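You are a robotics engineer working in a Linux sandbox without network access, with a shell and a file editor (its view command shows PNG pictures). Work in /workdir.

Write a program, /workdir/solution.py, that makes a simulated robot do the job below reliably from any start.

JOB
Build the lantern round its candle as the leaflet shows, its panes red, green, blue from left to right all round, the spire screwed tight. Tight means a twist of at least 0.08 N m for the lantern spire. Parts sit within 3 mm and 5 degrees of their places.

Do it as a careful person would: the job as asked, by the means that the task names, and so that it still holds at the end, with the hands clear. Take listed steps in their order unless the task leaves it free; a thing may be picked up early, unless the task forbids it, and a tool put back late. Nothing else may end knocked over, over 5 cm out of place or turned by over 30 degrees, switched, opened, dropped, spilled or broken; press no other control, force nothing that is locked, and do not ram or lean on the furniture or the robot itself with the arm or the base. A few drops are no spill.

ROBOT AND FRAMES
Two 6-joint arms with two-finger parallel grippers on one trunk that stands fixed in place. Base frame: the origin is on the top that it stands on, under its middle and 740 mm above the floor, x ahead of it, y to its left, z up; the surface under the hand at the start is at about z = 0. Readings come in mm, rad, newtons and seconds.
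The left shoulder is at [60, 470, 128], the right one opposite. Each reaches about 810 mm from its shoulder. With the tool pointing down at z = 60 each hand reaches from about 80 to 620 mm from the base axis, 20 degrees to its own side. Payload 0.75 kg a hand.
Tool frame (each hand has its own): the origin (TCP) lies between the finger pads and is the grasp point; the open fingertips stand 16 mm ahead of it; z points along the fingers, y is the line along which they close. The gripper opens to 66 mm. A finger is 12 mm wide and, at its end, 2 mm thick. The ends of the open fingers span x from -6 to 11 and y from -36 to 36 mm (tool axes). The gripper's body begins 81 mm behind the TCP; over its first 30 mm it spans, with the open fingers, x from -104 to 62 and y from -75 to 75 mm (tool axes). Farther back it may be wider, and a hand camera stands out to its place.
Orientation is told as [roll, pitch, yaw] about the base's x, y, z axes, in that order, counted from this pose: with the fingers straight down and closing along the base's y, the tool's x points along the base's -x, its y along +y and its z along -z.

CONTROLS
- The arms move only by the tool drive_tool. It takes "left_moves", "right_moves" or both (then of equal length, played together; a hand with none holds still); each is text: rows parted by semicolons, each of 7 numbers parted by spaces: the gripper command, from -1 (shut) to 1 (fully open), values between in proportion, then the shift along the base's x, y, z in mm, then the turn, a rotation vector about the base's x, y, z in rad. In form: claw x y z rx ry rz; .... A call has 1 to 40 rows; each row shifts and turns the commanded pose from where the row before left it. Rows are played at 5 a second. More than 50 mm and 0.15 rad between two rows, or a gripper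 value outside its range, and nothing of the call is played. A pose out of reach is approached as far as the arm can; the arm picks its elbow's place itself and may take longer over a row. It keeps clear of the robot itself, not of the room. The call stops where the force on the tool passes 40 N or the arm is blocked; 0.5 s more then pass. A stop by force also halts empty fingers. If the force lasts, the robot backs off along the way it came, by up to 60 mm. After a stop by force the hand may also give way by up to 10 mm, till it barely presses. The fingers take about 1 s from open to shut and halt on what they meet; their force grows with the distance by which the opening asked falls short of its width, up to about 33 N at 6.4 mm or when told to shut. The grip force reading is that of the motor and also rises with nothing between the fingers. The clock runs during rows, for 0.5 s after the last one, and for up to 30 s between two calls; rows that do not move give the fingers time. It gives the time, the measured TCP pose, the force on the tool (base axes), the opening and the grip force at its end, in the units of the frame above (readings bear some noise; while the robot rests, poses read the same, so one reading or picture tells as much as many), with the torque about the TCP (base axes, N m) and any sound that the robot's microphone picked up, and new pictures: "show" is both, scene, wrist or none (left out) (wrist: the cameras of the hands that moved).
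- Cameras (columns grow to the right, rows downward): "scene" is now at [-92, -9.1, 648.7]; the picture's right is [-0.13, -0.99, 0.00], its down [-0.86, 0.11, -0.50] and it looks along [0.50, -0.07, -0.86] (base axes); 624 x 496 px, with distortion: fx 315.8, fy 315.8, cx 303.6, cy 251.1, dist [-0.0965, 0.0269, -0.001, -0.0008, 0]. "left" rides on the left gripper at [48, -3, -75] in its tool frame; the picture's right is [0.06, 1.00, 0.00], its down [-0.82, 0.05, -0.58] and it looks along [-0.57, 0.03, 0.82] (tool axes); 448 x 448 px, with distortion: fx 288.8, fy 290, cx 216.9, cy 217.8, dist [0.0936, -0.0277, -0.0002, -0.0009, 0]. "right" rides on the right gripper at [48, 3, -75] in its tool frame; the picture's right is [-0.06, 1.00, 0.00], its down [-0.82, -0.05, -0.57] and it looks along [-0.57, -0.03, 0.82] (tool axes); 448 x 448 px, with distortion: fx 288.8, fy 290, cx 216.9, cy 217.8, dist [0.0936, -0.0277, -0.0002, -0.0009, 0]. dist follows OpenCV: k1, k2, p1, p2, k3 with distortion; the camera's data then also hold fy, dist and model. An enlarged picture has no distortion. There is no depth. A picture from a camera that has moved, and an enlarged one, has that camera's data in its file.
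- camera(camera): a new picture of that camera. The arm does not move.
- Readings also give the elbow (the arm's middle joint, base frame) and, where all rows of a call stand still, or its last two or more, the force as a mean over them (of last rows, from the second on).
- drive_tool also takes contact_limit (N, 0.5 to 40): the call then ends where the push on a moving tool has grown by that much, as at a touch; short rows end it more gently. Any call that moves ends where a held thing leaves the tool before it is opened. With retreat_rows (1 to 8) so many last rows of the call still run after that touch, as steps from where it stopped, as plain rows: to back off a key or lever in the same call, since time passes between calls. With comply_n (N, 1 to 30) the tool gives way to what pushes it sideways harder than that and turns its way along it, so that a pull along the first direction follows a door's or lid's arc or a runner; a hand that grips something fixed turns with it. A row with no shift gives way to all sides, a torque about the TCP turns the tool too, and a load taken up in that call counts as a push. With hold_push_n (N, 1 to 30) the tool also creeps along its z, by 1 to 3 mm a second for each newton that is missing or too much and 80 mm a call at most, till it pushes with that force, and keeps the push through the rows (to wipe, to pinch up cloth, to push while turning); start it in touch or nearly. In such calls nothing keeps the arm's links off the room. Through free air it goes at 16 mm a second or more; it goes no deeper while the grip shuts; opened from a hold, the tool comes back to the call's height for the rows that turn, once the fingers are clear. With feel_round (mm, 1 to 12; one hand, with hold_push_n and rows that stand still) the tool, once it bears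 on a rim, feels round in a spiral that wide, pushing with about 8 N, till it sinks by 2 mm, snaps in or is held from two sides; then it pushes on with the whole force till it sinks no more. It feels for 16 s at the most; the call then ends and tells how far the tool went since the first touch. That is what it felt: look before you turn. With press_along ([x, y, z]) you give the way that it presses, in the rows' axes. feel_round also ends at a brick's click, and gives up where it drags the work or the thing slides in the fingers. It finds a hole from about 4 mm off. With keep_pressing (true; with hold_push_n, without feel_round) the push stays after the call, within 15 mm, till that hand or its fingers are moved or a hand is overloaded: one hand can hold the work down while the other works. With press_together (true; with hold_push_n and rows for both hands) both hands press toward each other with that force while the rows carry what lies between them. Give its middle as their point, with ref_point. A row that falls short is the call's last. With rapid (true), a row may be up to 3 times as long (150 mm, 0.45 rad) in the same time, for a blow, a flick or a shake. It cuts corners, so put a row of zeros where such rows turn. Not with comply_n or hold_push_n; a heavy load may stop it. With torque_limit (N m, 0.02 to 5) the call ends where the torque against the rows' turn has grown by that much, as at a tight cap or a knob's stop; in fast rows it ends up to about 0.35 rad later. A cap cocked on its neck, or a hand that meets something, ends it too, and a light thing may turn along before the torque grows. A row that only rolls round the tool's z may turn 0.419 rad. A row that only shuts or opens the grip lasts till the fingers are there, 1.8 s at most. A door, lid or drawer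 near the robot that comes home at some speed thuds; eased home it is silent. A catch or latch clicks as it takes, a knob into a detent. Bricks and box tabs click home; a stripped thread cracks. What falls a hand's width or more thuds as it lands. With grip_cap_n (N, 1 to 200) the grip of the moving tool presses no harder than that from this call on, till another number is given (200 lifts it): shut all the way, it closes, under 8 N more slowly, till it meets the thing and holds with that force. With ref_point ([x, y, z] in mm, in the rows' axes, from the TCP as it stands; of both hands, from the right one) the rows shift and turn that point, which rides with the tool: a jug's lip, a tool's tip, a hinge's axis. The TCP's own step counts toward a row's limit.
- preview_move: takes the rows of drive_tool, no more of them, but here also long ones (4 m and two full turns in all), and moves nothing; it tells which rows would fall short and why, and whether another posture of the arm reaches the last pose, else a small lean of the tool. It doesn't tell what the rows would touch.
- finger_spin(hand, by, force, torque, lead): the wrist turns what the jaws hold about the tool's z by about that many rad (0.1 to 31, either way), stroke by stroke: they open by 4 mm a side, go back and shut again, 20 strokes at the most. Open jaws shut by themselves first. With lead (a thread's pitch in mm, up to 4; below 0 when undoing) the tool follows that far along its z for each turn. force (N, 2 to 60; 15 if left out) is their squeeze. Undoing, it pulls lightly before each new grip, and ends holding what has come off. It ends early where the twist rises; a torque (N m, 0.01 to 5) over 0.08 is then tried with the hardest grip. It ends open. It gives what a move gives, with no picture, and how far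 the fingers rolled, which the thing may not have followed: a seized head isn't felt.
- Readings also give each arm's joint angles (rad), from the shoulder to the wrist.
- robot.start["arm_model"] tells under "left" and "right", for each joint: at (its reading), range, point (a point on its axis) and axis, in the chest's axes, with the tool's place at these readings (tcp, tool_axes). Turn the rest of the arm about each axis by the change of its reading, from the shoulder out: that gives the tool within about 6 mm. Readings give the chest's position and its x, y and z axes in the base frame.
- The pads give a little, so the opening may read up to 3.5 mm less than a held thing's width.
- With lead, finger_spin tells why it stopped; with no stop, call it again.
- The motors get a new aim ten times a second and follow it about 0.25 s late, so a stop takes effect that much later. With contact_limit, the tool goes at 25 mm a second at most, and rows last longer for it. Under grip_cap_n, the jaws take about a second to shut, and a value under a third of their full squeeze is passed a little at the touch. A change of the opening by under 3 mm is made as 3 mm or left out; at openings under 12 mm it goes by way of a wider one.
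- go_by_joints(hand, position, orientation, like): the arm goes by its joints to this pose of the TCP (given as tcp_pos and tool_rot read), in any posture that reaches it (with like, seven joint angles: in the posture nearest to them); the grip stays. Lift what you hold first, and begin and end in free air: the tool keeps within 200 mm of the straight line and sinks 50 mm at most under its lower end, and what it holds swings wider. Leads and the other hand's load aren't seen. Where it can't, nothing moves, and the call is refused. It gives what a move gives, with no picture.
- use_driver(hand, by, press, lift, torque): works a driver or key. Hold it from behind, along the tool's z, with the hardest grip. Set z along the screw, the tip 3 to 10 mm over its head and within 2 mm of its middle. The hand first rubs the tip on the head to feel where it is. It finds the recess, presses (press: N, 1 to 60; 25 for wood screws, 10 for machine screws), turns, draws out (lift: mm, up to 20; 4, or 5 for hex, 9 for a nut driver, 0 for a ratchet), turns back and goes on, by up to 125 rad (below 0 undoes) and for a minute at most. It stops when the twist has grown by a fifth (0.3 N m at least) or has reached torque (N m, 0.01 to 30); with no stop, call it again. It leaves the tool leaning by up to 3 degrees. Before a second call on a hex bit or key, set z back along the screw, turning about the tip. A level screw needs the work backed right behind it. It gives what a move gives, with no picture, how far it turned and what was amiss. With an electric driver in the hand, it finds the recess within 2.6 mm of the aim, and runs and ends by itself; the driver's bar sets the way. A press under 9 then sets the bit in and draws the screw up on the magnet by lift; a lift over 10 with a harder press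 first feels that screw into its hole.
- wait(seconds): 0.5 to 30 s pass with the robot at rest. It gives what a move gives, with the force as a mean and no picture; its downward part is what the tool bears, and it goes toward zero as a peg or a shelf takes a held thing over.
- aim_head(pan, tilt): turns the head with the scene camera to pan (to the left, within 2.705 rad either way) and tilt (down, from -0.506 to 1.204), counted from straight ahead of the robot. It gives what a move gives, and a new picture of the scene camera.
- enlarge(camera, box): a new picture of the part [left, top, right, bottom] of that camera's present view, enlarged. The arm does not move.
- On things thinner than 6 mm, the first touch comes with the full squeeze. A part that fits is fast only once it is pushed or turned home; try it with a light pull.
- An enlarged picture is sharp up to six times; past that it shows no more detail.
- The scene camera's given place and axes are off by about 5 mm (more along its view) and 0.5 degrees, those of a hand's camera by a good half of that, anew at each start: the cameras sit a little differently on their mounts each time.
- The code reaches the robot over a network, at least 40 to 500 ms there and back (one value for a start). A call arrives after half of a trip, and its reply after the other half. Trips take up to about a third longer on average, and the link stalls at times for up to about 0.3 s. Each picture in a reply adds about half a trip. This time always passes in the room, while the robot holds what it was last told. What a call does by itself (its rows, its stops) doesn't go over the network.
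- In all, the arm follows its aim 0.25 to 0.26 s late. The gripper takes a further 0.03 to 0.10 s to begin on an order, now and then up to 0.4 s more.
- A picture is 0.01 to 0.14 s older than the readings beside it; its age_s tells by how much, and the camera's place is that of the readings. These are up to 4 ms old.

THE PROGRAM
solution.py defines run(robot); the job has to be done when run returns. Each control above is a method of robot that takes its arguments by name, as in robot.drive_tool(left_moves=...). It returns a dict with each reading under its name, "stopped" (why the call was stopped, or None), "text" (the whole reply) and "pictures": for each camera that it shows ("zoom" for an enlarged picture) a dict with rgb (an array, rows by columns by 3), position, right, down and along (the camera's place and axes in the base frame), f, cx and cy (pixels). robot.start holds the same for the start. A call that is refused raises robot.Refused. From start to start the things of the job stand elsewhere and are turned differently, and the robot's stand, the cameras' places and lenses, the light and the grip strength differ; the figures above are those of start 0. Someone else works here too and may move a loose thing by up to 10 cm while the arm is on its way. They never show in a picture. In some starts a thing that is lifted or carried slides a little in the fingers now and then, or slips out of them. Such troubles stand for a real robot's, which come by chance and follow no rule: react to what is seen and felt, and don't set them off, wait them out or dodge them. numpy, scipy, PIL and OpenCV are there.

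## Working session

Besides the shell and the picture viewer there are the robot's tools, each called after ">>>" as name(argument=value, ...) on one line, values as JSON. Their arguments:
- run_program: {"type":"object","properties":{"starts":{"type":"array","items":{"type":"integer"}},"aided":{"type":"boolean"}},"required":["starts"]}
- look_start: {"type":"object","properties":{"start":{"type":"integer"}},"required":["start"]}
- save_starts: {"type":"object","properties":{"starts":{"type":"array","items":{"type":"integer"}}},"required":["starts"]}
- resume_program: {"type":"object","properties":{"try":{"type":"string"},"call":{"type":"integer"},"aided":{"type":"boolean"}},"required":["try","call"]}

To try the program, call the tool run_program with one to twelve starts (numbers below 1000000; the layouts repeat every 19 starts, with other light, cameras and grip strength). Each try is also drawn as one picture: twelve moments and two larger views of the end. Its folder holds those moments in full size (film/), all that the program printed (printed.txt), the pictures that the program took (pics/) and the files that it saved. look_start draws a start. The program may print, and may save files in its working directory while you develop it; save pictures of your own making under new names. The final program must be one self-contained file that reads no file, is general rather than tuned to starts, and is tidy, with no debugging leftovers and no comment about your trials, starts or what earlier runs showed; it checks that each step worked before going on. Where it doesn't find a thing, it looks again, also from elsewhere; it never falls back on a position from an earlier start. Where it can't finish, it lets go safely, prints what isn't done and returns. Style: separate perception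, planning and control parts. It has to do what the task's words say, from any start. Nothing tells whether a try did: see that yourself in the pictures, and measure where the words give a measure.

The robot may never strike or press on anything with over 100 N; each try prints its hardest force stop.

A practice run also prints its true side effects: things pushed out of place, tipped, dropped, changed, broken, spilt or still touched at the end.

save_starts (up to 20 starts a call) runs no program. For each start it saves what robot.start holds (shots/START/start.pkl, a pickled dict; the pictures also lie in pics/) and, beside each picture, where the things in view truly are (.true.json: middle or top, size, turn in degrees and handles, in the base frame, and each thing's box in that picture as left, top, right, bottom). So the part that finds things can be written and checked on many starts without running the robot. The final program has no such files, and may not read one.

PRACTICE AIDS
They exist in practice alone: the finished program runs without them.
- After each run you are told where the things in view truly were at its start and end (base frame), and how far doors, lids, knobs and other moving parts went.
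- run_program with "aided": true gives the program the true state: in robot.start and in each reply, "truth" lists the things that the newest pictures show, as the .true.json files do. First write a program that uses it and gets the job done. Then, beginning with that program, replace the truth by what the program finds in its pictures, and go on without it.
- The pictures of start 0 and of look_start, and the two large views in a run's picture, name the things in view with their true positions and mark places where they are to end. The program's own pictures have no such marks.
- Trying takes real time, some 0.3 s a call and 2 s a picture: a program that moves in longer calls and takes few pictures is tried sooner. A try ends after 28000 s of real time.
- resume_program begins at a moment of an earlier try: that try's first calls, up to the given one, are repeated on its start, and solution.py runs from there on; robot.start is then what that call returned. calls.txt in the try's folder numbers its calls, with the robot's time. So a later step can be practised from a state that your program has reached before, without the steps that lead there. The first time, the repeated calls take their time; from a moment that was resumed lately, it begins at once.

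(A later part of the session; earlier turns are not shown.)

```bash
cd /workdir; cat src/j_planner.py src/k_grasps.py
```

```text
from h_arm import *
from scipy.spatial import cKDTree
# =============================================================================
# Planning: postures, clearance and routes
# =============================================================================

LONGEST_STRETCH, EASY_STRETCH = 594.0, 520.0
TRAVEL_GAP = 25.0
PALM_BOXES = [((-35, -76, -110), (30, 76, -70)), ((30, -12, -97), (62, 12, -68)),
              ((-120, -30, -145), (-30, 30, -90)), ((-40, -40, -235), (40, 40, -110))]
FINGER_SECTIONS = [(6, 16, -5, 10, 6.5), (-5, 6, -9.5, 12.5, 11), (-15, -5, -13, 14.5, 15.5),
                   (-28, -15, -17.5, 17, 20), (-42, -28, -22.5, 20.5, 25.5), (-70, -42, -30, 29, 30)]
LINK_RADIUS = 45.0
LIFTS = [(0, 0), (-0.1, 0), (-0.22, 0), (-0.4, 0.1), (-0.7, 0.4)]


def hand_boxes(width, opening=0.0):
    """The gripper, as low and high corners of boxes in the tool's frame; the fingers may open from their width."""
    inner, outer = width / 2, max(width, opening) / 2
    fingers = [((x0, y0, z0), (x1, y1, z1)) for z0, z1, x0, x1, thick in FINGER_SECTIONS
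               for y0, y1 in ((inner, outer + thick), (-outer - thick, -inner))]
    return np.array(PALM_BOXES + fingers, float)


def box_gap(points, radii, boxes):
    """The least distance between balls and boxes that lie along the axes."""
    beyond = np.abs(points.T.copy() - boxes.mean(1)[..., None]) - np.ptp(boxes, axis=1)[..., None] / 2
    distance = np.sqrt((np.maximum(beyond, 0) ** 2).sum(1)) + np.minimum(beyond.max(1), 0)
    return (distance - radii).min(initial=1000.0)


class Planner:
    """Plans for one arm among the things as they are known now; slack is taken off the usual margins."""

    def __init__(self, world, arm, other, ignore=(), slack=0.0):
        self.arm, self.load, self.slack = arm, world.load_of(arm), slack
        self.postures = {}
        skins = [STAND.skin] + [apply(t.pose, t.shape.skin) for t in world.known([*ignore, *self.load])]
        hand = Shape()
        for low, high in hand_boxes(other.width):
            hand.box(low, high, weight=0)
        skins.append(apply(other.pose, hand.skin))
        joints = other.chain.frames(other.q + other.offsets)[1]
        links = np.vstack([np.linspace(joints[a], joints[b], 10) for a, b in ((1, 2), (2, 4))])
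        self.points = np.vstack(skins + [links])
        self.radii = np.r_[np.zeros(len(self.points) - len(links)), np.full(len(links), LINK_RADIUS)]
        foreign = np.linalg.norm(self.points[:, :2] - arm.chain.shoulder[:2], axis=1) > 112
        self.beside_links = self.points[foreign].T.copy(), self.radii[foreign] + LINK_RADIUS
        self.tree = cKDTree(self.points)

    def posture(self, tool):
        """The strain of reaching a pose (infinite if it cannot be done) and the joint angles."""
        key = tool.tobytes()
        if key not in self.postures:
            chain = self.arm.chain
            stretch, q = chain.stretch(tool), chain.solve(tool)
            strain = np.inf
            if q is not None and stretch <= LONGEST_STRETCH + self.slack / 2:
                q = q - self.arm.offsets
                room = np.minimum(q - chain.limits[:, 0], chain.limits[:, 1] - q)
                if min(room.min() - 0.08, q[4] - 0.35) > -self.slack / 100:
                    strain = ((max(0.0, stretch - EASY_STRETCH) / 45) ** 3 + 0.5 * q[3] ** 2
                              + 25 * (np.maximum(0.35 - room, 0) ** 2).sum() + 4 * max(0.0, 0.9 - q[4]) ** 2)
            self.postures[key] = strain, q
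        return self.postures[key]

    def gap(self, q, boxes, load=()):
        """The least distance of arm, hand and a load that may have slid from all else.

        The fingertips may come near the table.
        """
        tool, joints, _ = self.arm.chain.frames(q + self.arm.offsets)
        near = np.array(self.tree.query_ball_point(apply(tool, (0, 0, -70)), 250), int)
        points, radii = apply(inverse(tool), self.points[near]), self.radii[near]
        lowest = tool[2, 3] + np.minimum(*(boxes * tool[2, :3]).transpose(1, 0, 2)).sum(1)
        gaps = [box_gap(points, radii, boxes), lowest[:len(PALM_BOXES)].min(), 2 * lowest.min() + 8]
        for thing in load:
            slid = shift(z=-thing.slide) @ tool @ thing.local
            gaps.append(box_gap(apply(inverse(slid), self.points[near]), radii, thing.shape.bounds[None]))
            gaps.append(apply(slid, thing.shape.corners)[:, 2].min())
        points, radii = self.beside_links
        for a, b in ((1, 2), (2, 4)):
            offsets, link = points - joints[a][:, None], joints[b] - joints[a]
            along = np.clip(link @ offsets / (link @ link), 0, 1)
            gaps.append((np.linalg.norm(offsets - np.outer(link, along), axis=0) - radii).min())
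        return min(gaps)

    def choose(self, options, boxes, least_gap=3.0, load=()):
        """Of options (cost, tool poses, result), the result of the cheapest that is reachable and clear.

        Also gives its cost, which is infinite if there is none.
        """
        ranked, now = [], self.arm.q
        for cost, tools, result in options:
            strains, postures = zip(*(self.posture(tool) for tool in tools))
            if max(strains) < np.inf:
                ranked.append((cost + 2 * np.mean(strains) + 0.12 * np.abs(postures[0] - now).sum(), postures, result))
        best, gaps = (None, np.inf), {}
        for cost, postures, result in sorted(ranked, key=lambda entry: entry[0]):
            if cost >= best[1]:
                break
            for q in postures:
                if id(q) not in gaps:
                    gaps[id(q)] = self.gap(q, boxes, load)
                if gaps[id(q)] < least_gap - self.slack:
                    break
            else:
                cost += 0.03 * max(0.0, least_gap + 9 - min(gaps[id(q)] for q in postures)) ** 2
                best = min(best, (result, cost), key=lambda entry: entry[1])
        return best

    def route(self, goal):
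        """The corners of a clear way in joint space; the arm rises at both ends as far as need be."""
        arm, start, boxes = self.arm, self.arm.q, hand_boxes(self.arm.width)
        ends = [(arm.tool_at(q)[:3, 3], self.gap(q, boxes, self.load)) for q in (start, goal)]

        def shortfall(a, b):
            worst = 0.0
            for q in np.linspace(a, b, 3 + int(arm.travel(a, b) / 22)):
                place = arm.tool_at(q)[:3, 3]
                wanted = min(TRAVEL_GAP, *(min(gap, 14.0) - 2 + 0.12 * np.linalg.norm(place - end) for end, gap in ends))
                worst = max(worst, wanted - self.gap(q, boxes, self.load))
            return worst

        def raised(q, lift):
            limits = arm.chain.limits
            return np.clip(q + (0, *lift, 0, 0, 0), limits[:, 0] + 0.05, limits[:, 1] - 0.05) if any(lift) else q

        pairs = sorted(((a, b) for a in LIFTS for b in LIFTS), key=lambda pair: -pair[0][0] - pair[1][0])
        legs, best = {}, (np.inf, None)
        for a, b in pairs:
            corners = [start, raised(start, a), raised(goal, b), goal]
            worst = 0.0
            for key, k in ((("up", a), 0), (("down", b), 2), ((a, b), 1)):
                if key not in legs and worst < best[0]:
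                    legs[key] = shortfall(corners[k], corners[k + 1])
                worst = max(worst, legs.get(key, 0.0))
            if worst < best[0]:
                best = worst, [q for before, q in zip(corners, corners[1:]) if q is not before]
            if worst == 0:
                break
        if best[0] > 12:
            raise Trouble(f"the {arm.side} arm has no clear way")
        return best[1]
from j_planner import *
from itertools import product
# =============================================================================
# Planning: grasps, viewpoints and the building site
# =============================================================================

STANDOFF, HOVER = 35.0, 12.0
FOOT_ROOM = 100.0


def grip(height, azimuth, tilt, pad=PAD):
    """The tool's pose in a part's frame: the pads meet its axis at that height, from above at no tilt."""
    return shift(z=height) @ turn(EZ, azimuth) @ turn(EY, -tilt) @ pose(axes=FINGERS_DOWN) @ pose(-pad)


class Handling:
    """How an upright part is gripped, how deep it sits in its rack and in its seat, and how well to aim it."""

    def __init__(self, width, play, heights, azimuths, tilts, rack_depth, seat_depth, aim=1.0, pad=PAD):
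        self.width, self.play = width, play
        self.rack_depth, self.seat_depth, self.aim = rack_depth, seat_depth, aim
        self.grips = [(0.5 * rank + (tilt / 18) ** 2 + 0.2 * (tilt < 0), grip(height, azimuth, tilt * DEG, pad))
                      for rank, height in enumerate(heights) for tilt in tilts
                      for azimuth in np.arange(azimuths) * 2 * np.pi / azimuths]


HANDLING = {
    "foot": Handling(29.0, 10, [27], 36, [0, 12, 24], 0, 0),
    "candle": Handling(22.0, 12, [44], 12, [0, 12, 24, 36], 0, 17),
    "post": Handling(15.8, 9, [62, 70, 79], 24, [0, 10, 20, 30], 16, PEG_LENGTH),
    "pane": Handling(3.0, 10, [50, 60, 38], 2, [0, 8, 16, 24, 32, -8, -16], 18, POST_TOP - FOOT_TOP),
    "roof": Handling(26.0, 12, [61.5], 12, [0, 12, 24, 36], 0, 9),
    "spire": Handling(28.0, 8, [12.5], 12, [0], 0, STUD_TOP - KNOB_TOP, aim=0.7, pad=PAD * EZ),
}
# Held by its edges, a pane can be set in with the hand leaning across it, which reaches the far slots.
# It leans so that the camera faces the pane.
HANDLING["pane"].grips += [(2 + (tilt / 18) ** 3, grip(82, side * np.pi / 2, tilt * DEG))
                           for tilt in (12, 18, 24, 30) for side in (-1, 1)]
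LYING_HEIGHTS = {"candle": [44, 30, 14], "post": [80, 56, 30, 100], "pane": [62, 40, 16, 84], "spire": [10.5]}
LYING_PLAY, LEANS = 6.0, (0, 15, -15, 27, -27)
PUSH = 55.0


def grip_width(part, grasp):
    """How wide the part is between the fingers; a pane may be held by its faces or by its edges."""
    return PANE_WIDTH if part.name == "pane" and abs(grasp[0, 1]) > 0.7 else HANDLING[part.name].width


def opening_for(part, grasp):
    play = LYING_PLAY if part.lying else HANDLING[part.name].play
    return min(FULL_OPENING, grip_width(part, grasp) + 2 * play)


def depth_in(part, base):
    handling = HANDLING[part.name]
    return handling.rack_depth if base.name.endswith("rack") else handling.seat_depth


def lift_for(part):
    """How high a part is lifted so that it is clear even if it slides in the fingers."""
    return HANDLING[part.name].rack_depth + HOVER + part.slide


def backed_off(part, grasp, gap):
    """The grasp drawn back along the fingers till their tips are that far from the part."""
    return grasp @ shift(z=min(0.0, apply(inverse(grasp), part.shape.corners)[:, 2].min()) - FINGERTIP - gap)


def plan_transfer(planner, part, start, seats, depth, grips):
    """The best grasp for taking a part at a start and setting it that deep into one of the seats; and its cost."""
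    above, lifted = shift(z=depth + 2 * HOVER), shift(z=lift_for(part))
    options = {}
    for cost, grasp in grips:
        opening = opening_for(part, grasp)
        taking = [start @ backed_off(part, grasp, STANDOFF), start @ grasp, lifted @ start @ grasp]
        if all(planner.posture(tool)[0] < np.inf for tool in taking):
            if box_gap(apply(inverse(grasp), part.shape.skin), 0, hand_boxes(opening)) > 1:
                options.setdefault((grip_width(part, grasp), opening), []).extend(
                    (cost, [*taking, above @ seat @ grasp, shift(z=0.3 * depth) @ seat @ grasp], grasp) for seat in seats)
    choices = [planner.choose(alike, hand_boxes(*widths)) for widths, alike in options.items()]
    return min(choices, key=lambda choice: choice[1], default=(None, np.inf))


def plan_grasp(planner, part, seats, depth=0.0, grips=None):
    """The best grasp for taking a part from where it is, or None."""
    return plan_transfer(planner, part, part.pose, seats, depth, grips or HANDLING[part.name].grips)[0]


def plan_lying_places(planner, part, spots, seats, depth):
    """The poses at the spots from which a lying part can be taken at a slant and stood in a seat, the best first."""
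    places, grips = lying_places(part, spots), slanted_grips(part, [0])
    costs = np.array([plan_transfer(planner, part, place, seats, depth, grips)[1] for place in places])
    return [places[k] for k in np.argsort(costs) if costs[k] < costs.min() + 2.5]


def pushing_grips(part, goal):
    """The grips in which one finger pushes the part to its goal."""
    way = unit((inverse(part.pose) @ goal)[:3, 3])
    return [(cost + 20 * (1 - abs(way @ grasp[:3, 1])), grasp) for cost, grasp in HANDLING[part.name].grips]


def underside(part):
    """The turn about a lying part's axis that takes its x axis to the side on which it lies."""
    angle = heading(-part.pose[2, :3])
    return turn(EZ, np.copysign(np.pi / 2, angle) if part.name == "pane" else angle)


def lying_grips(part, heights, slants, leans):
    """The grips on a lying part in which the fingers make these angles with its axis and lean so far aside.

    They are drawn back till the fingertips reach just to its underside, or less far if it lies on something.
    """
    floor = apply(inverse(underside(part)), part.shape.corners)[:, 0].max()
    floor *= 0.5 if part.middle[2] > floor + 5 else 1.0
    grips = []
    for (order, height), (rank, slant) in product(enumerate(heights), enumerate(slants)):
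        for aside, (azimuth, sign) in product([0] if part.name == "pane" else leans, ((0, 1), (np.pi, -1))):
            grasp = grip(height, azimuth + aside * DEG, sign * slant * DEG)
            half = opening_for(part, underside(part) @ grasp) / 2 + 2
            tips = np.vstack([FINGER_END + side * half * EY for side in (-1, 1)])
            back = max(0.0, apply(grasp, tips)[:, 0].max() - floor)
            if back < 5 or not aside:
                grips.append((order + 0.3 * rank + abs(aside) / 12, underside(part) @ shift(x=-back) @ grasp))
    return grips


def slanted_grips(part, leans=LEANS):
    """The grips in which a lying part can be stood up."""
    return lying_grips(part, LYING_HEIGHTS[part.name][:1], (55, 48, 42, 62), leans)


def carrying_grips(part):
    """The grips in which a lying part can be laid somewhere else."""
    slants = lean(part.pose) / DEG + np.array([0, -15, 15, -30, 30, -42, 42])
    return lying_grips(part, LYING_HEIGHTS[part.name], slants, LEANS)


def standing_places(part, spots):
    """Upright poses at the spots. A part that was lying is set on its rim, from where it rocks upright."""
    places = [upright((*spot, 0), yaw) for spot in spots for yaw in np.arange(12) * np.pi / 6]
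    if part.holder is not None or not part.lying:
        return places
    rim = shift(x=0.7 * part.shape.bounds[1, 0])
    return [place @ rim @ turn(EY, 10 * DEG) @ inverse(underside(part) @ rim) for place in places]


def lying_places(part, spots, level=True):
    """Poses at the spots in which a lying part has the same side down, and is level or as steep as it is now."""
    laid = turn(EY, np.pi / 2 if level else lean(part.pose)) @ inverse(underside(part)) @ pose(-part.centre)
    return [part.settled(upright((*spot, 0), yaw) @ laid) for spot in spots for yaw in np.arange(12) * np.pi / 6]


def plan_push(world, planner, part):
    """The poses in which shut fingers hover, begin and end a push that takes a lying part into the open; or None."""
    skin, sunk = apply(part.pose, part.shape.skin), overlap(world, part, part.pose)
    height = skin[:, 2].min() + min(4.0, 0.3 * np.ptp(skin[:, 2]))
    leanings = [np.eye(4)] + [turn(polar(1, azimuth), tilt * DEG) for tilt in (20, 38) for azimuth in np.arange(8) * np.pi / 4]
    hands = [leaning @ turn(EZ, roll) @ pose(axes=FINGERS_DOWN) @ pose(-FINGER_END.mean(0))
             for leaning in leanings for roll in np.arange(4) * np.pi / 2]
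    options = []
    for yaw in np.arange(24) * np.pi / 12:
        way, frame = polar(PUSH, yaw), upright((*part.middle[:2], height), yaw)
        if max(overlap(world, part, pose(done * way) @ part.pose) for done in (0.25, 0.5, 0.75, 1)) < sunk + 2:
            room = planner.tree.query(skin + way)[0].min()
            reach = np.linalg.norm(part.middle + way - planner.arm.chain.shoulder)
            cost = (max(0.0, 45 - room) / 10) ** 2 + (max(0.0, reach - 480) / 50) ** 2
            rear = apply(inverse(frame), skin)[:, 0].min()
            for hand, behind in product(hands, (12, 22)):
                tools = [frame @ shift(rear + x, 0, z) @ hand for x, z in ((-behind, 45), (-behind, 0), (PUSH - 5, 0))]
                if box_gap(apply(inverse(tools[1]), skin), 0, hand_boxes(0)) > 0:
                    options.append((cost + (1 + hand[2, 2]) * 5, tools, tools))
    return planner.choose(options, hand_boxes(0), least_gap=1.0)[0]


def plan_spots(world, part, reaches, keep_out=()):
    """Free places on the table, the best first; reaches tells how far each arm gets with ease."""
    points = np.vstack([STAND.skin, *keep_out] + [apply(t.pose, t.shape.skin) for t in world.known([part])])
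    points = points[points[:, 2] < 200]
    grid = np.array([(x, y) for x in range(80, 441, 15) for y in range(-330, 331, 15)], float)
    rooms = np.array([(np.linalg.norm(points[:, :2] - spot, axis=1) - 0.2 * points[:, 2]).min() for spot in grid])
    costs = (np.maximum(0, 70 - rooms) / 15) ** 2 + np.linalg.norm(grid - part.middle[:2], axis=1) / 300
    for arm, easy in reaches:
        reach = np.linalg.norm(grid - arm.chain.shoulder[:2], axis=1)
        costs += (np.maximum(0, reach - easy) / 30) ** 2 + (np.maximum(0, 260 - reach) / 30) ** 2
    costs[rooms < part.centre[2] + 15] = np.inf
    spots = []
    for k in np.argsort(costs):
        if costs[k] < costs.min() + 3 and all(np.linalg.norm(grid[k] - spot) > 40 for spot in spots):
            spots.append(grid[k])
            if len(spots) == 3:
                break
    return spots


def plan_seat(planner, part, seats, depth):
    """Which of the seats suits the part as it is held; the earlier ones are preferred."""
    grasp = inverse(part.local)
    options = [(0.1 * k, [shift(z=height) @ seat @ grasp for height in (depth + HOVER, 0.3 * depth)], k)
               for k, seat in enumerate(seats)]
    return planner.choose(options, hand_boxes(planner.arm.width, planner.arm.width + 8), least_gap=0.0)[0]


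def plan_view(planner, target, distance, tilt=0.0, roll=None, least_gap=TRAVEL_GAP):
    """A tool pose from which the camera sees the target clear of the fingers; tilt and roll are wishes."""
    arm = planner.arm
    azimuth = heading(target - arm.chain.shoulder)
    rolls = np.arange(-150, 180, 30) if roll is None else roll + np.array([0, -20, 20, -40, 40])
    options = []
    for more in (0, 10, 20, 30, 45):
        for rolled in rolls:
            for scale in (1.0, 0.85, 1.2):
                axes = (turn(EZ, azimuth) @ turn(EY, -(tilt + more) * DEG) @ turn(EZ, rolled * DEG))[:3, :3] @ FINGERS_DOWN
                sight = arm.mount[:3, 3] + scale * distance * np.array([-0.26, 0, 0.966])
                tool = pose(target - axes @ sight, axes)
                cost = (more / 15) ** 2 + 5 * abs(scale - 1) + (0 if roll is None else ((rolled - roll) / 15) ** 2)
                options.append((cost, [tool], tool))
    return planner.choose(options, hand_boxes(arm.width), least_gap, planner.load)[0]


def plan_slide(world, post_arm, pane_arm, movable):
    """The corners of the way on which to slide the foot to where both arms can work on it, and its turn there.

    Far from the arm that sets the panes, a post is to point away from it, so that no slot lies straight across.
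    """
    here = world.foot.pose[:2, 3]
    points = np.vstack([STAND.skin] + [apply(t.pose, t.shape.skin) for t in world.known([world.foot, *movable])])
    points = points[points[:, 2] < 40, :2]
    room = min(FOOT_ROOM, way_gap(points, here, here) - 1)

    def cost(site):
        posts, panes = (np.linalg.norm(site - arm.chain.shoulder[:2]) for arm in (post_arm, pane_arm))
        return (max(0.0, panes - 460) / 10) ** 2 + (max(0.0, posts - 505) / 14) ** 2 + np.linalg.norm(site - here) / 40

    grid = [np.array([x, y], float) for x in range(165, 330, 5) for y in range(-120, 200, 5)]
    sites = [here] * bool(room > FOOT_ROOM - 8) + [site for site in grid if way_gap(points, site, site) >= FOOT_ROOM]
    sites.sort(key=cost)
    direct = [site for site in sites if way_gap(points, here, site) >= room] or [here]
    way = [here, direct[0]]
    if sites and cost(direct[0]) > cost(sites[0]) + 8:
        stops = [stop for stop in direct if way_gap(points, stop, sites[0]) >= FOOT_ROOM]
        if stops:
            stop = min(stops, key=lambda stop: np.linalg.norm([stop - here, stop - sites[0]], axis=1).sum())
            way = [here, stop, sites[0]]
    away, yaw = way[-1] - pane_arm.chain.shoulder[:2], heading(world.foot.pose[:3, 0])
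    return np.array(way), wrap(heading(away) - yaw, SIXTH) * (np.linalg.norm(away) > 468)


def building_room(way):
    """Points round the foot's way and round the lantern that will stand at its end."""
    ring, way = polar(FOOT.bounds[1, 0], np.arange(24) * np.pi / 12), np.c_[way, np.zeros(len(way))]
    swept = [ring + place for start, end in zip(way, way[1:]) for place in np.linspace(start, end, 8)]
    return np.vstack([*swept, ring + way[-1] + POST_TOP * EZ])


def way_gap(points, start, end):
    """The least distance of points on the table from a straight way."""
    way, offsets = (end - start)[:2], points[:, :2] - start[:2]
    along = np.clip(offsets @ way / (way @ way + 1e-9), 0, 1)
    return np.linalg.norm(offsets - along[:, None] * way, axis=1).min()
```

```bash
cd /workdir; cat src/header.txt src/h_arm.py
```

```text
"""Builds the six-sided lantern round its candle.

Perception fits edge models of the parts to pictures, planning chooses grasps and ways that keep clear of all
known things, and control moves the soft arms. The job at the end of the file checks each step before the next.
Lengths are in mm and angles in rad; a pose is a 4 x 4 matrix in the base frame.
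"""
from g_kin import *
from f_survey import *
from devhooks import *  # dev
# =============================================================================
# Control: moving one arm
# =============================================================================

FULL_OPENING = 66.0
CAMERA_MOUNTS = {"left": pose((47.86, -2.63, -74.92), rotation((-0.4903, -0.4616, 1.4599))),
                 "right": pose((47.65, 2.9, -75.71), rotation((-0.4692, -0.498, 1.5744)))}
ROW_SHIFT, ROW_TURN, ROW_ROLL, ROWS_PER_CALL = 49.0, 0.148, 0.35, 40


def claw_for(width):
    return 2 * min(width, FULL_OPENING) / FULL_OPENING - 1


class Link:
    """The robot and its newest readings."""

    def __init__(self, robot):
        self.robot = robot
        self.readings = dict(robot.start)

    def call(self, name, **arguments):
        try:
            reply = getattr(self.robot, name)(**arguments)
        except self.robot.Refused as refusal:
            raise Trouble(f"{name} was refused: {refusal}")
        self.readings.update(reply)
        return reply

    def picture(self, camera, box=None):
        if box is None:
            return self.call("camera", camera=camera)["pictures"][camera]
        return self.call("enlarge", camera=camera, box=[int(round(v)) for v in box])["pictures"]["zoom"]


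class Head:
    def __init__(self, link):
        self.link = link
        self.lens = link.readings["pictures"]["scene"]
        self.grey = USUAL_GREY

    def aim(self, pan, tilt):
        self.lens = self.link.call("aim_head", pan=pan, tilt=tilt)["pictures"]["scene"]
        self.grey = table_colour(View(self.lens))

    def look(self, points=None, border=0.0):
        """The picture taken when the head was aimed, or a new one enlarged round the given points."""
        if points is None:
            return View(self.lens, grey=self.grey)
        box = frame(self.lens, reported_camera(self.lens), points, border)
        return View(self.link.picture("scene", box), grey=self.grey)


def eased(length, fastest, slowest):
    """The fractions of a way that are done after each row, with gentle steps at both ends."""
    first, last = [], []
    step = slowest
    while sum(first) + sum(last) < length:
        last.append(step)
        if sum(first) + sum(last) < length:
            first.append(min(fastest, 2 * step))
        step = min(fastest, 2 * step)
    steps = np.array(first + last[::-1] or [1.0])
    return np.cumsum(steps) / steps.sum()


class Lags:
    """How far friction and weight keep each joint behind its aim; learned from where the joints come to rest."""

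    USUAL = 1e-3 * np.array([[-0.7, 2.2, 0, 0, 1.4], [3.5, 2.7, -21.2, 13.7, 0.3], [0.3, 5.0, -12.2, 0, 7.0],
                             [0, 2.1, 0, 0, 1.3], [0.4, 1.8, -14.1, 0, 4.5], [0, 2.6, 0, 0, 2.0]])

    def __init__(self, chain):
        self.chain = chain
        self.weights = self.USUAL.copy()
        self.doubts = np.tile(0.1 * np.eye(5), (6, 1, 1))

    def terms(self, q, sense, pace):
        """For each joint: one, the way it turns (-1, 0 or 1), the lever of the hand's weight, and their products."""
        tool, points, axes = self.chain.frames(q)
        lever = np.cross(apply(tool, (-10, 0, -90)) - points, axes)[:, 2] / 400
        return np.stack(np.broadcast_arrays(1.0, sense, lever, sense * lever, sense * pace), 1)

    def at(self, q, sense=0.0, pace=0.0):
        return (self.weights * self.terms(q, sense, pace)).sum(1)

    def learn(self, q, sense, pace, errors, joints):
        for joint, terms in zip(joints, self.terms(q, sense, pace)[joints]):
            self.doubts[joint] += np.diag([0.003, 0.003, 0, 0, 0])
            along = self.doubts[joint] @ terms
            gain = along / (terms @ along + 1)
            self.weights[joint] += gain * np.clip(errors[joint], -0.012, 0.012)
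            self.doubts[joint] -= np.outer(gain, along)


class Arm:
    """One arm. Joint angles are in terms of the readings; tool poses are the true ones."""

    def __init__(self, link, side):
        self.link, self.side = link, side
        self.chain = Chain(link.readings, side)
        self.lens = link.readings["pictures"][side]
        self.offsets = np.zeros(6)
        self.mount, self.grey = CAMERA_MOUNTS[side], USUAL_GREY
        self.lags = Lags(self.chain)
        self.claw = 1.0
        self.aim = None

    def reading(self, name):
        return np.array(self.link.readings[f"{self.side}_{name}"], float)

    @property
    def q(self):
        """The joint angles, refined by the tool's pose, which is read more finely."""
        q = self.reading("joint angles")[JOINTS]
        error = difference(tool_pose(self.reading("tcp_pos"), self.reading("tool_rot")), self.chain.forward(q))
        return q + self.chain.step(q, error)

    @property
    def width(self):
        return float(self.reading("width"))

    @property
    def pose(self):
        return self.tool_at(self.q)

    def tool_at(self, q):
        return self.chain.forward(q + self.offsets)

    def joints_for(self, tool):
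        q = self.chain.solve(tool)
        if q is None:
            raise Trouble(f"the {self.side} arm cannot reach a pose")
        q += self.chain.step(q, difference(tool, self.chain.forward(q)))
        return q - self.offsets

    def regain_aim(self):
        """Sets the commanded pose, which is not reported and strays over many rows, to a known one."""
        aim = self.q + self.lags.at(self.q)
        goal = self.chain.forward(aim)
        angles = Rotation.from_matrix(goal[:3, :3] @ FINGERS_DOWN).as_euler("xyz")
        self.link.call("go_by_joints", hand=self.side, position=goal[:3, 3].tolist(), orientation=angles.tolist(),
                       like=np.insert(aim, 2, 0.0).tolist())
        self.aim = aim

    def rows(self, aims):
        """The rows that take the commanded pose through these joint aims."""
        if self.aim is None:
            self.regain_aim()
        rows = []
        for before, aim in zip([self.aim, *aims], aims):
            step = difference(self.chain.forward(aim), self.chain.forward(before))
            count = 1 + int(max(np.linalg.norm(step[:3]) / ROW_SHIFT, np.linalg.norm(step[3:]) / ROW_TURN))
            rows += [np.r_[self.claw, step / count]] * count
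        return rows

    def play(self, rows, aim, **options):
        """Sends rows that end at this joint aim. Tells whether all of them were played."""
        self.aim = None
        for k in range(0, len(rows), ROWS_PER_CALL):
            moves = ";".join(" ".join(f"{v:.6f}" for v in row) for row in rows[k:k + ROWS_PER_CALL])
            reply = self.link.call("drive_tool", **{f"{self.side}_moves": moves}, **options)
            play_log(self, aim, reply)  # dev
            if reply["stopped"] or "reach" in reply["text"]:
                return False
        self.aim = aim
        return True

    def follow(self, path, free=True, **options):
        """Takes the joints through the path, one entry a row. Tells whether all of it was played."""
        if self.aim is None:
            self.regain_aim()
        path = np.vstack([self.q, path])
        steps = np.diff(path, axis=0)
        moving = np.ptp(path, axis=0) > 0.0012
        pace = np.minimum(np.abs(steps[-3:].sum(0)) / 0.1, 1.0)
        sense, aims = np.zeros(6), []
        for q, step in zip(path, np.vstack([steps, np.zeros(6)])):
            sense = np.where(moving & (np.abs(step) > 1e-4), np.sign(step), sense)
            aims.append(q + self.lags.at(q, sense, pace))
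        played = self.play(self.rows(aims), aims[-1], **options)
        lag_log(self, path, aims, sense, free and played)  # dev
        if played and free:
            turned = np.minimum(path[-1] * sense, self.q * sense) - (path[-7:] * sense).min(0) > 0.004
            self.lags.learn(path[-1], sense, pace, path[-1] - self.q, np.flatnonzero(turned))
        return played

    def line(self, goal, point=(0, 0, 0), fastest=30.0, slowest=3.0, start=None):
        """The joint path on which a point of the tool goes straight to where it is at the goal."""
        start = (self.pose if start is None else start) @ pose(point)
        step = difference(goal @ pose(point), start)
        path = np.array([self.joints_for(nudged(start, done * step) @ inverse(pose(point)))
                         for done in eased(np.linalg.norm(step * LEVER), fastest, slowest)])
        return np.unwrap(np.vstack([self.q, path]), axis=0)[1:]

    def arrive(self, path):
        """Follows a path through free air and checks that the arm got to its end."""
        if not self.follow(path) or np.abs(self.q - path[-1]).max() > 0.06:
            raise Trouble(f"the {self.side} arm was held up ({self.link.readings['stopped']})")

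    def move(self, goal, **pace):
        self.arrive(self.line(goal, **pace))

    def travel(self, q, goal):
        """How far the tool goes on the straight way in joint space, with turns counted as shifts."""
        samples = [self.chain.forward(q + s * (goal - q)) for s in np.linspace(0, 1, 7)]
        steps = np.array([difference(b, a) for a, b in zip(samples, samples[1:])])
        return 6 * max(np.linalg.norm(steps[:, :3], axis=1).max(), 310 * np.linalg.norm(steps[:, 3:], axis=1).max())

    def swing(self, corners):
        """Goes straight in joint space to each of the given postures in turn."""
        self.regain_aim()
        legs = zip([self.q, *corners], corners)
        self.arrive(np.vstack([a + eased(self.travel(a, b), 43.0, 6.0 if b is corners[-1] else 15.0)[:, None] * (b - a)
                               for a, b in legs]))

    def lift_by_shoulder(self, height):
        """Raises the hand by at least a small height, whatever it carries."""
        start = self.pose[2, 3]
        self.follow([self.q - 0.003 * np.eye(6)[1]], free=False)
        for _ in range(8):
            if self.aim is not None and self.pose[2, 3] < start + height:
                aim = self.aim - 0.005 * np.eye(6)[1]
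                self.play(self.rows([aim]), aim)
        return self.pose[2, 3] - start

    def roll(self, angle, **options):
        """Turns the hand about its own axis. Tells whether it turned all the way."""
        if self.aim is None:
            self.regain_aim()
        count = 1 + int(abs(angle) / ROW_ROLL)
        change = angle * self.chain.roll_sense
        row = np.r_[self.claw, 0, 0, 0, self.chain.frames(self.aim)[2][5] * change / count]
        return self.play([row] * count, self.aim + change * np.eye(6)[5], **options)

    def spin_tight(self, torque, lead):
        """Screws on with the wrist's own strokes. Gives the twist that stopped them, or zero."""
        reply = self.link.call("finger_spin", hand=self.side, by=4.0, torque=torque, lead=lead)
        self.aim, self.claw = None, 1.0
        log("finger_spin", reply["fingers rolled"], reply["strokes"], reply.get("sound"))  # dev
        reason = reply["stopped"] or ""
        twist = re.search(r"(\d+\.\d+) N m", reason)
        return float(twist.group(1)) if twist else torque * ("torque asked for" in reason)

    def open_to(self, width, **options):
        """Sets the fingers. First the aims drop their lead, under which the joints would creep on."""
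        aim = self.q + self.lags.at(self.q)
        rows = self.rows([aim])
        self.claw = claw_for(width)
        self.play(rows + [np.r_[self.claw, np.zeros(6)]], aim, **options)

    def look(self, points=None, border=0.0):
        """A picture from the hand's camera, enlarged round the given points and a border in mm."""
        camera = self.pose @ self.mount
        return View(self.link.picture(self.side, frame(self.lens, camera, points, border)), camera, self.grey)

    def fingers(self, margin=1.0):
        return gripper_shape(self.width), self.pose, margin
```

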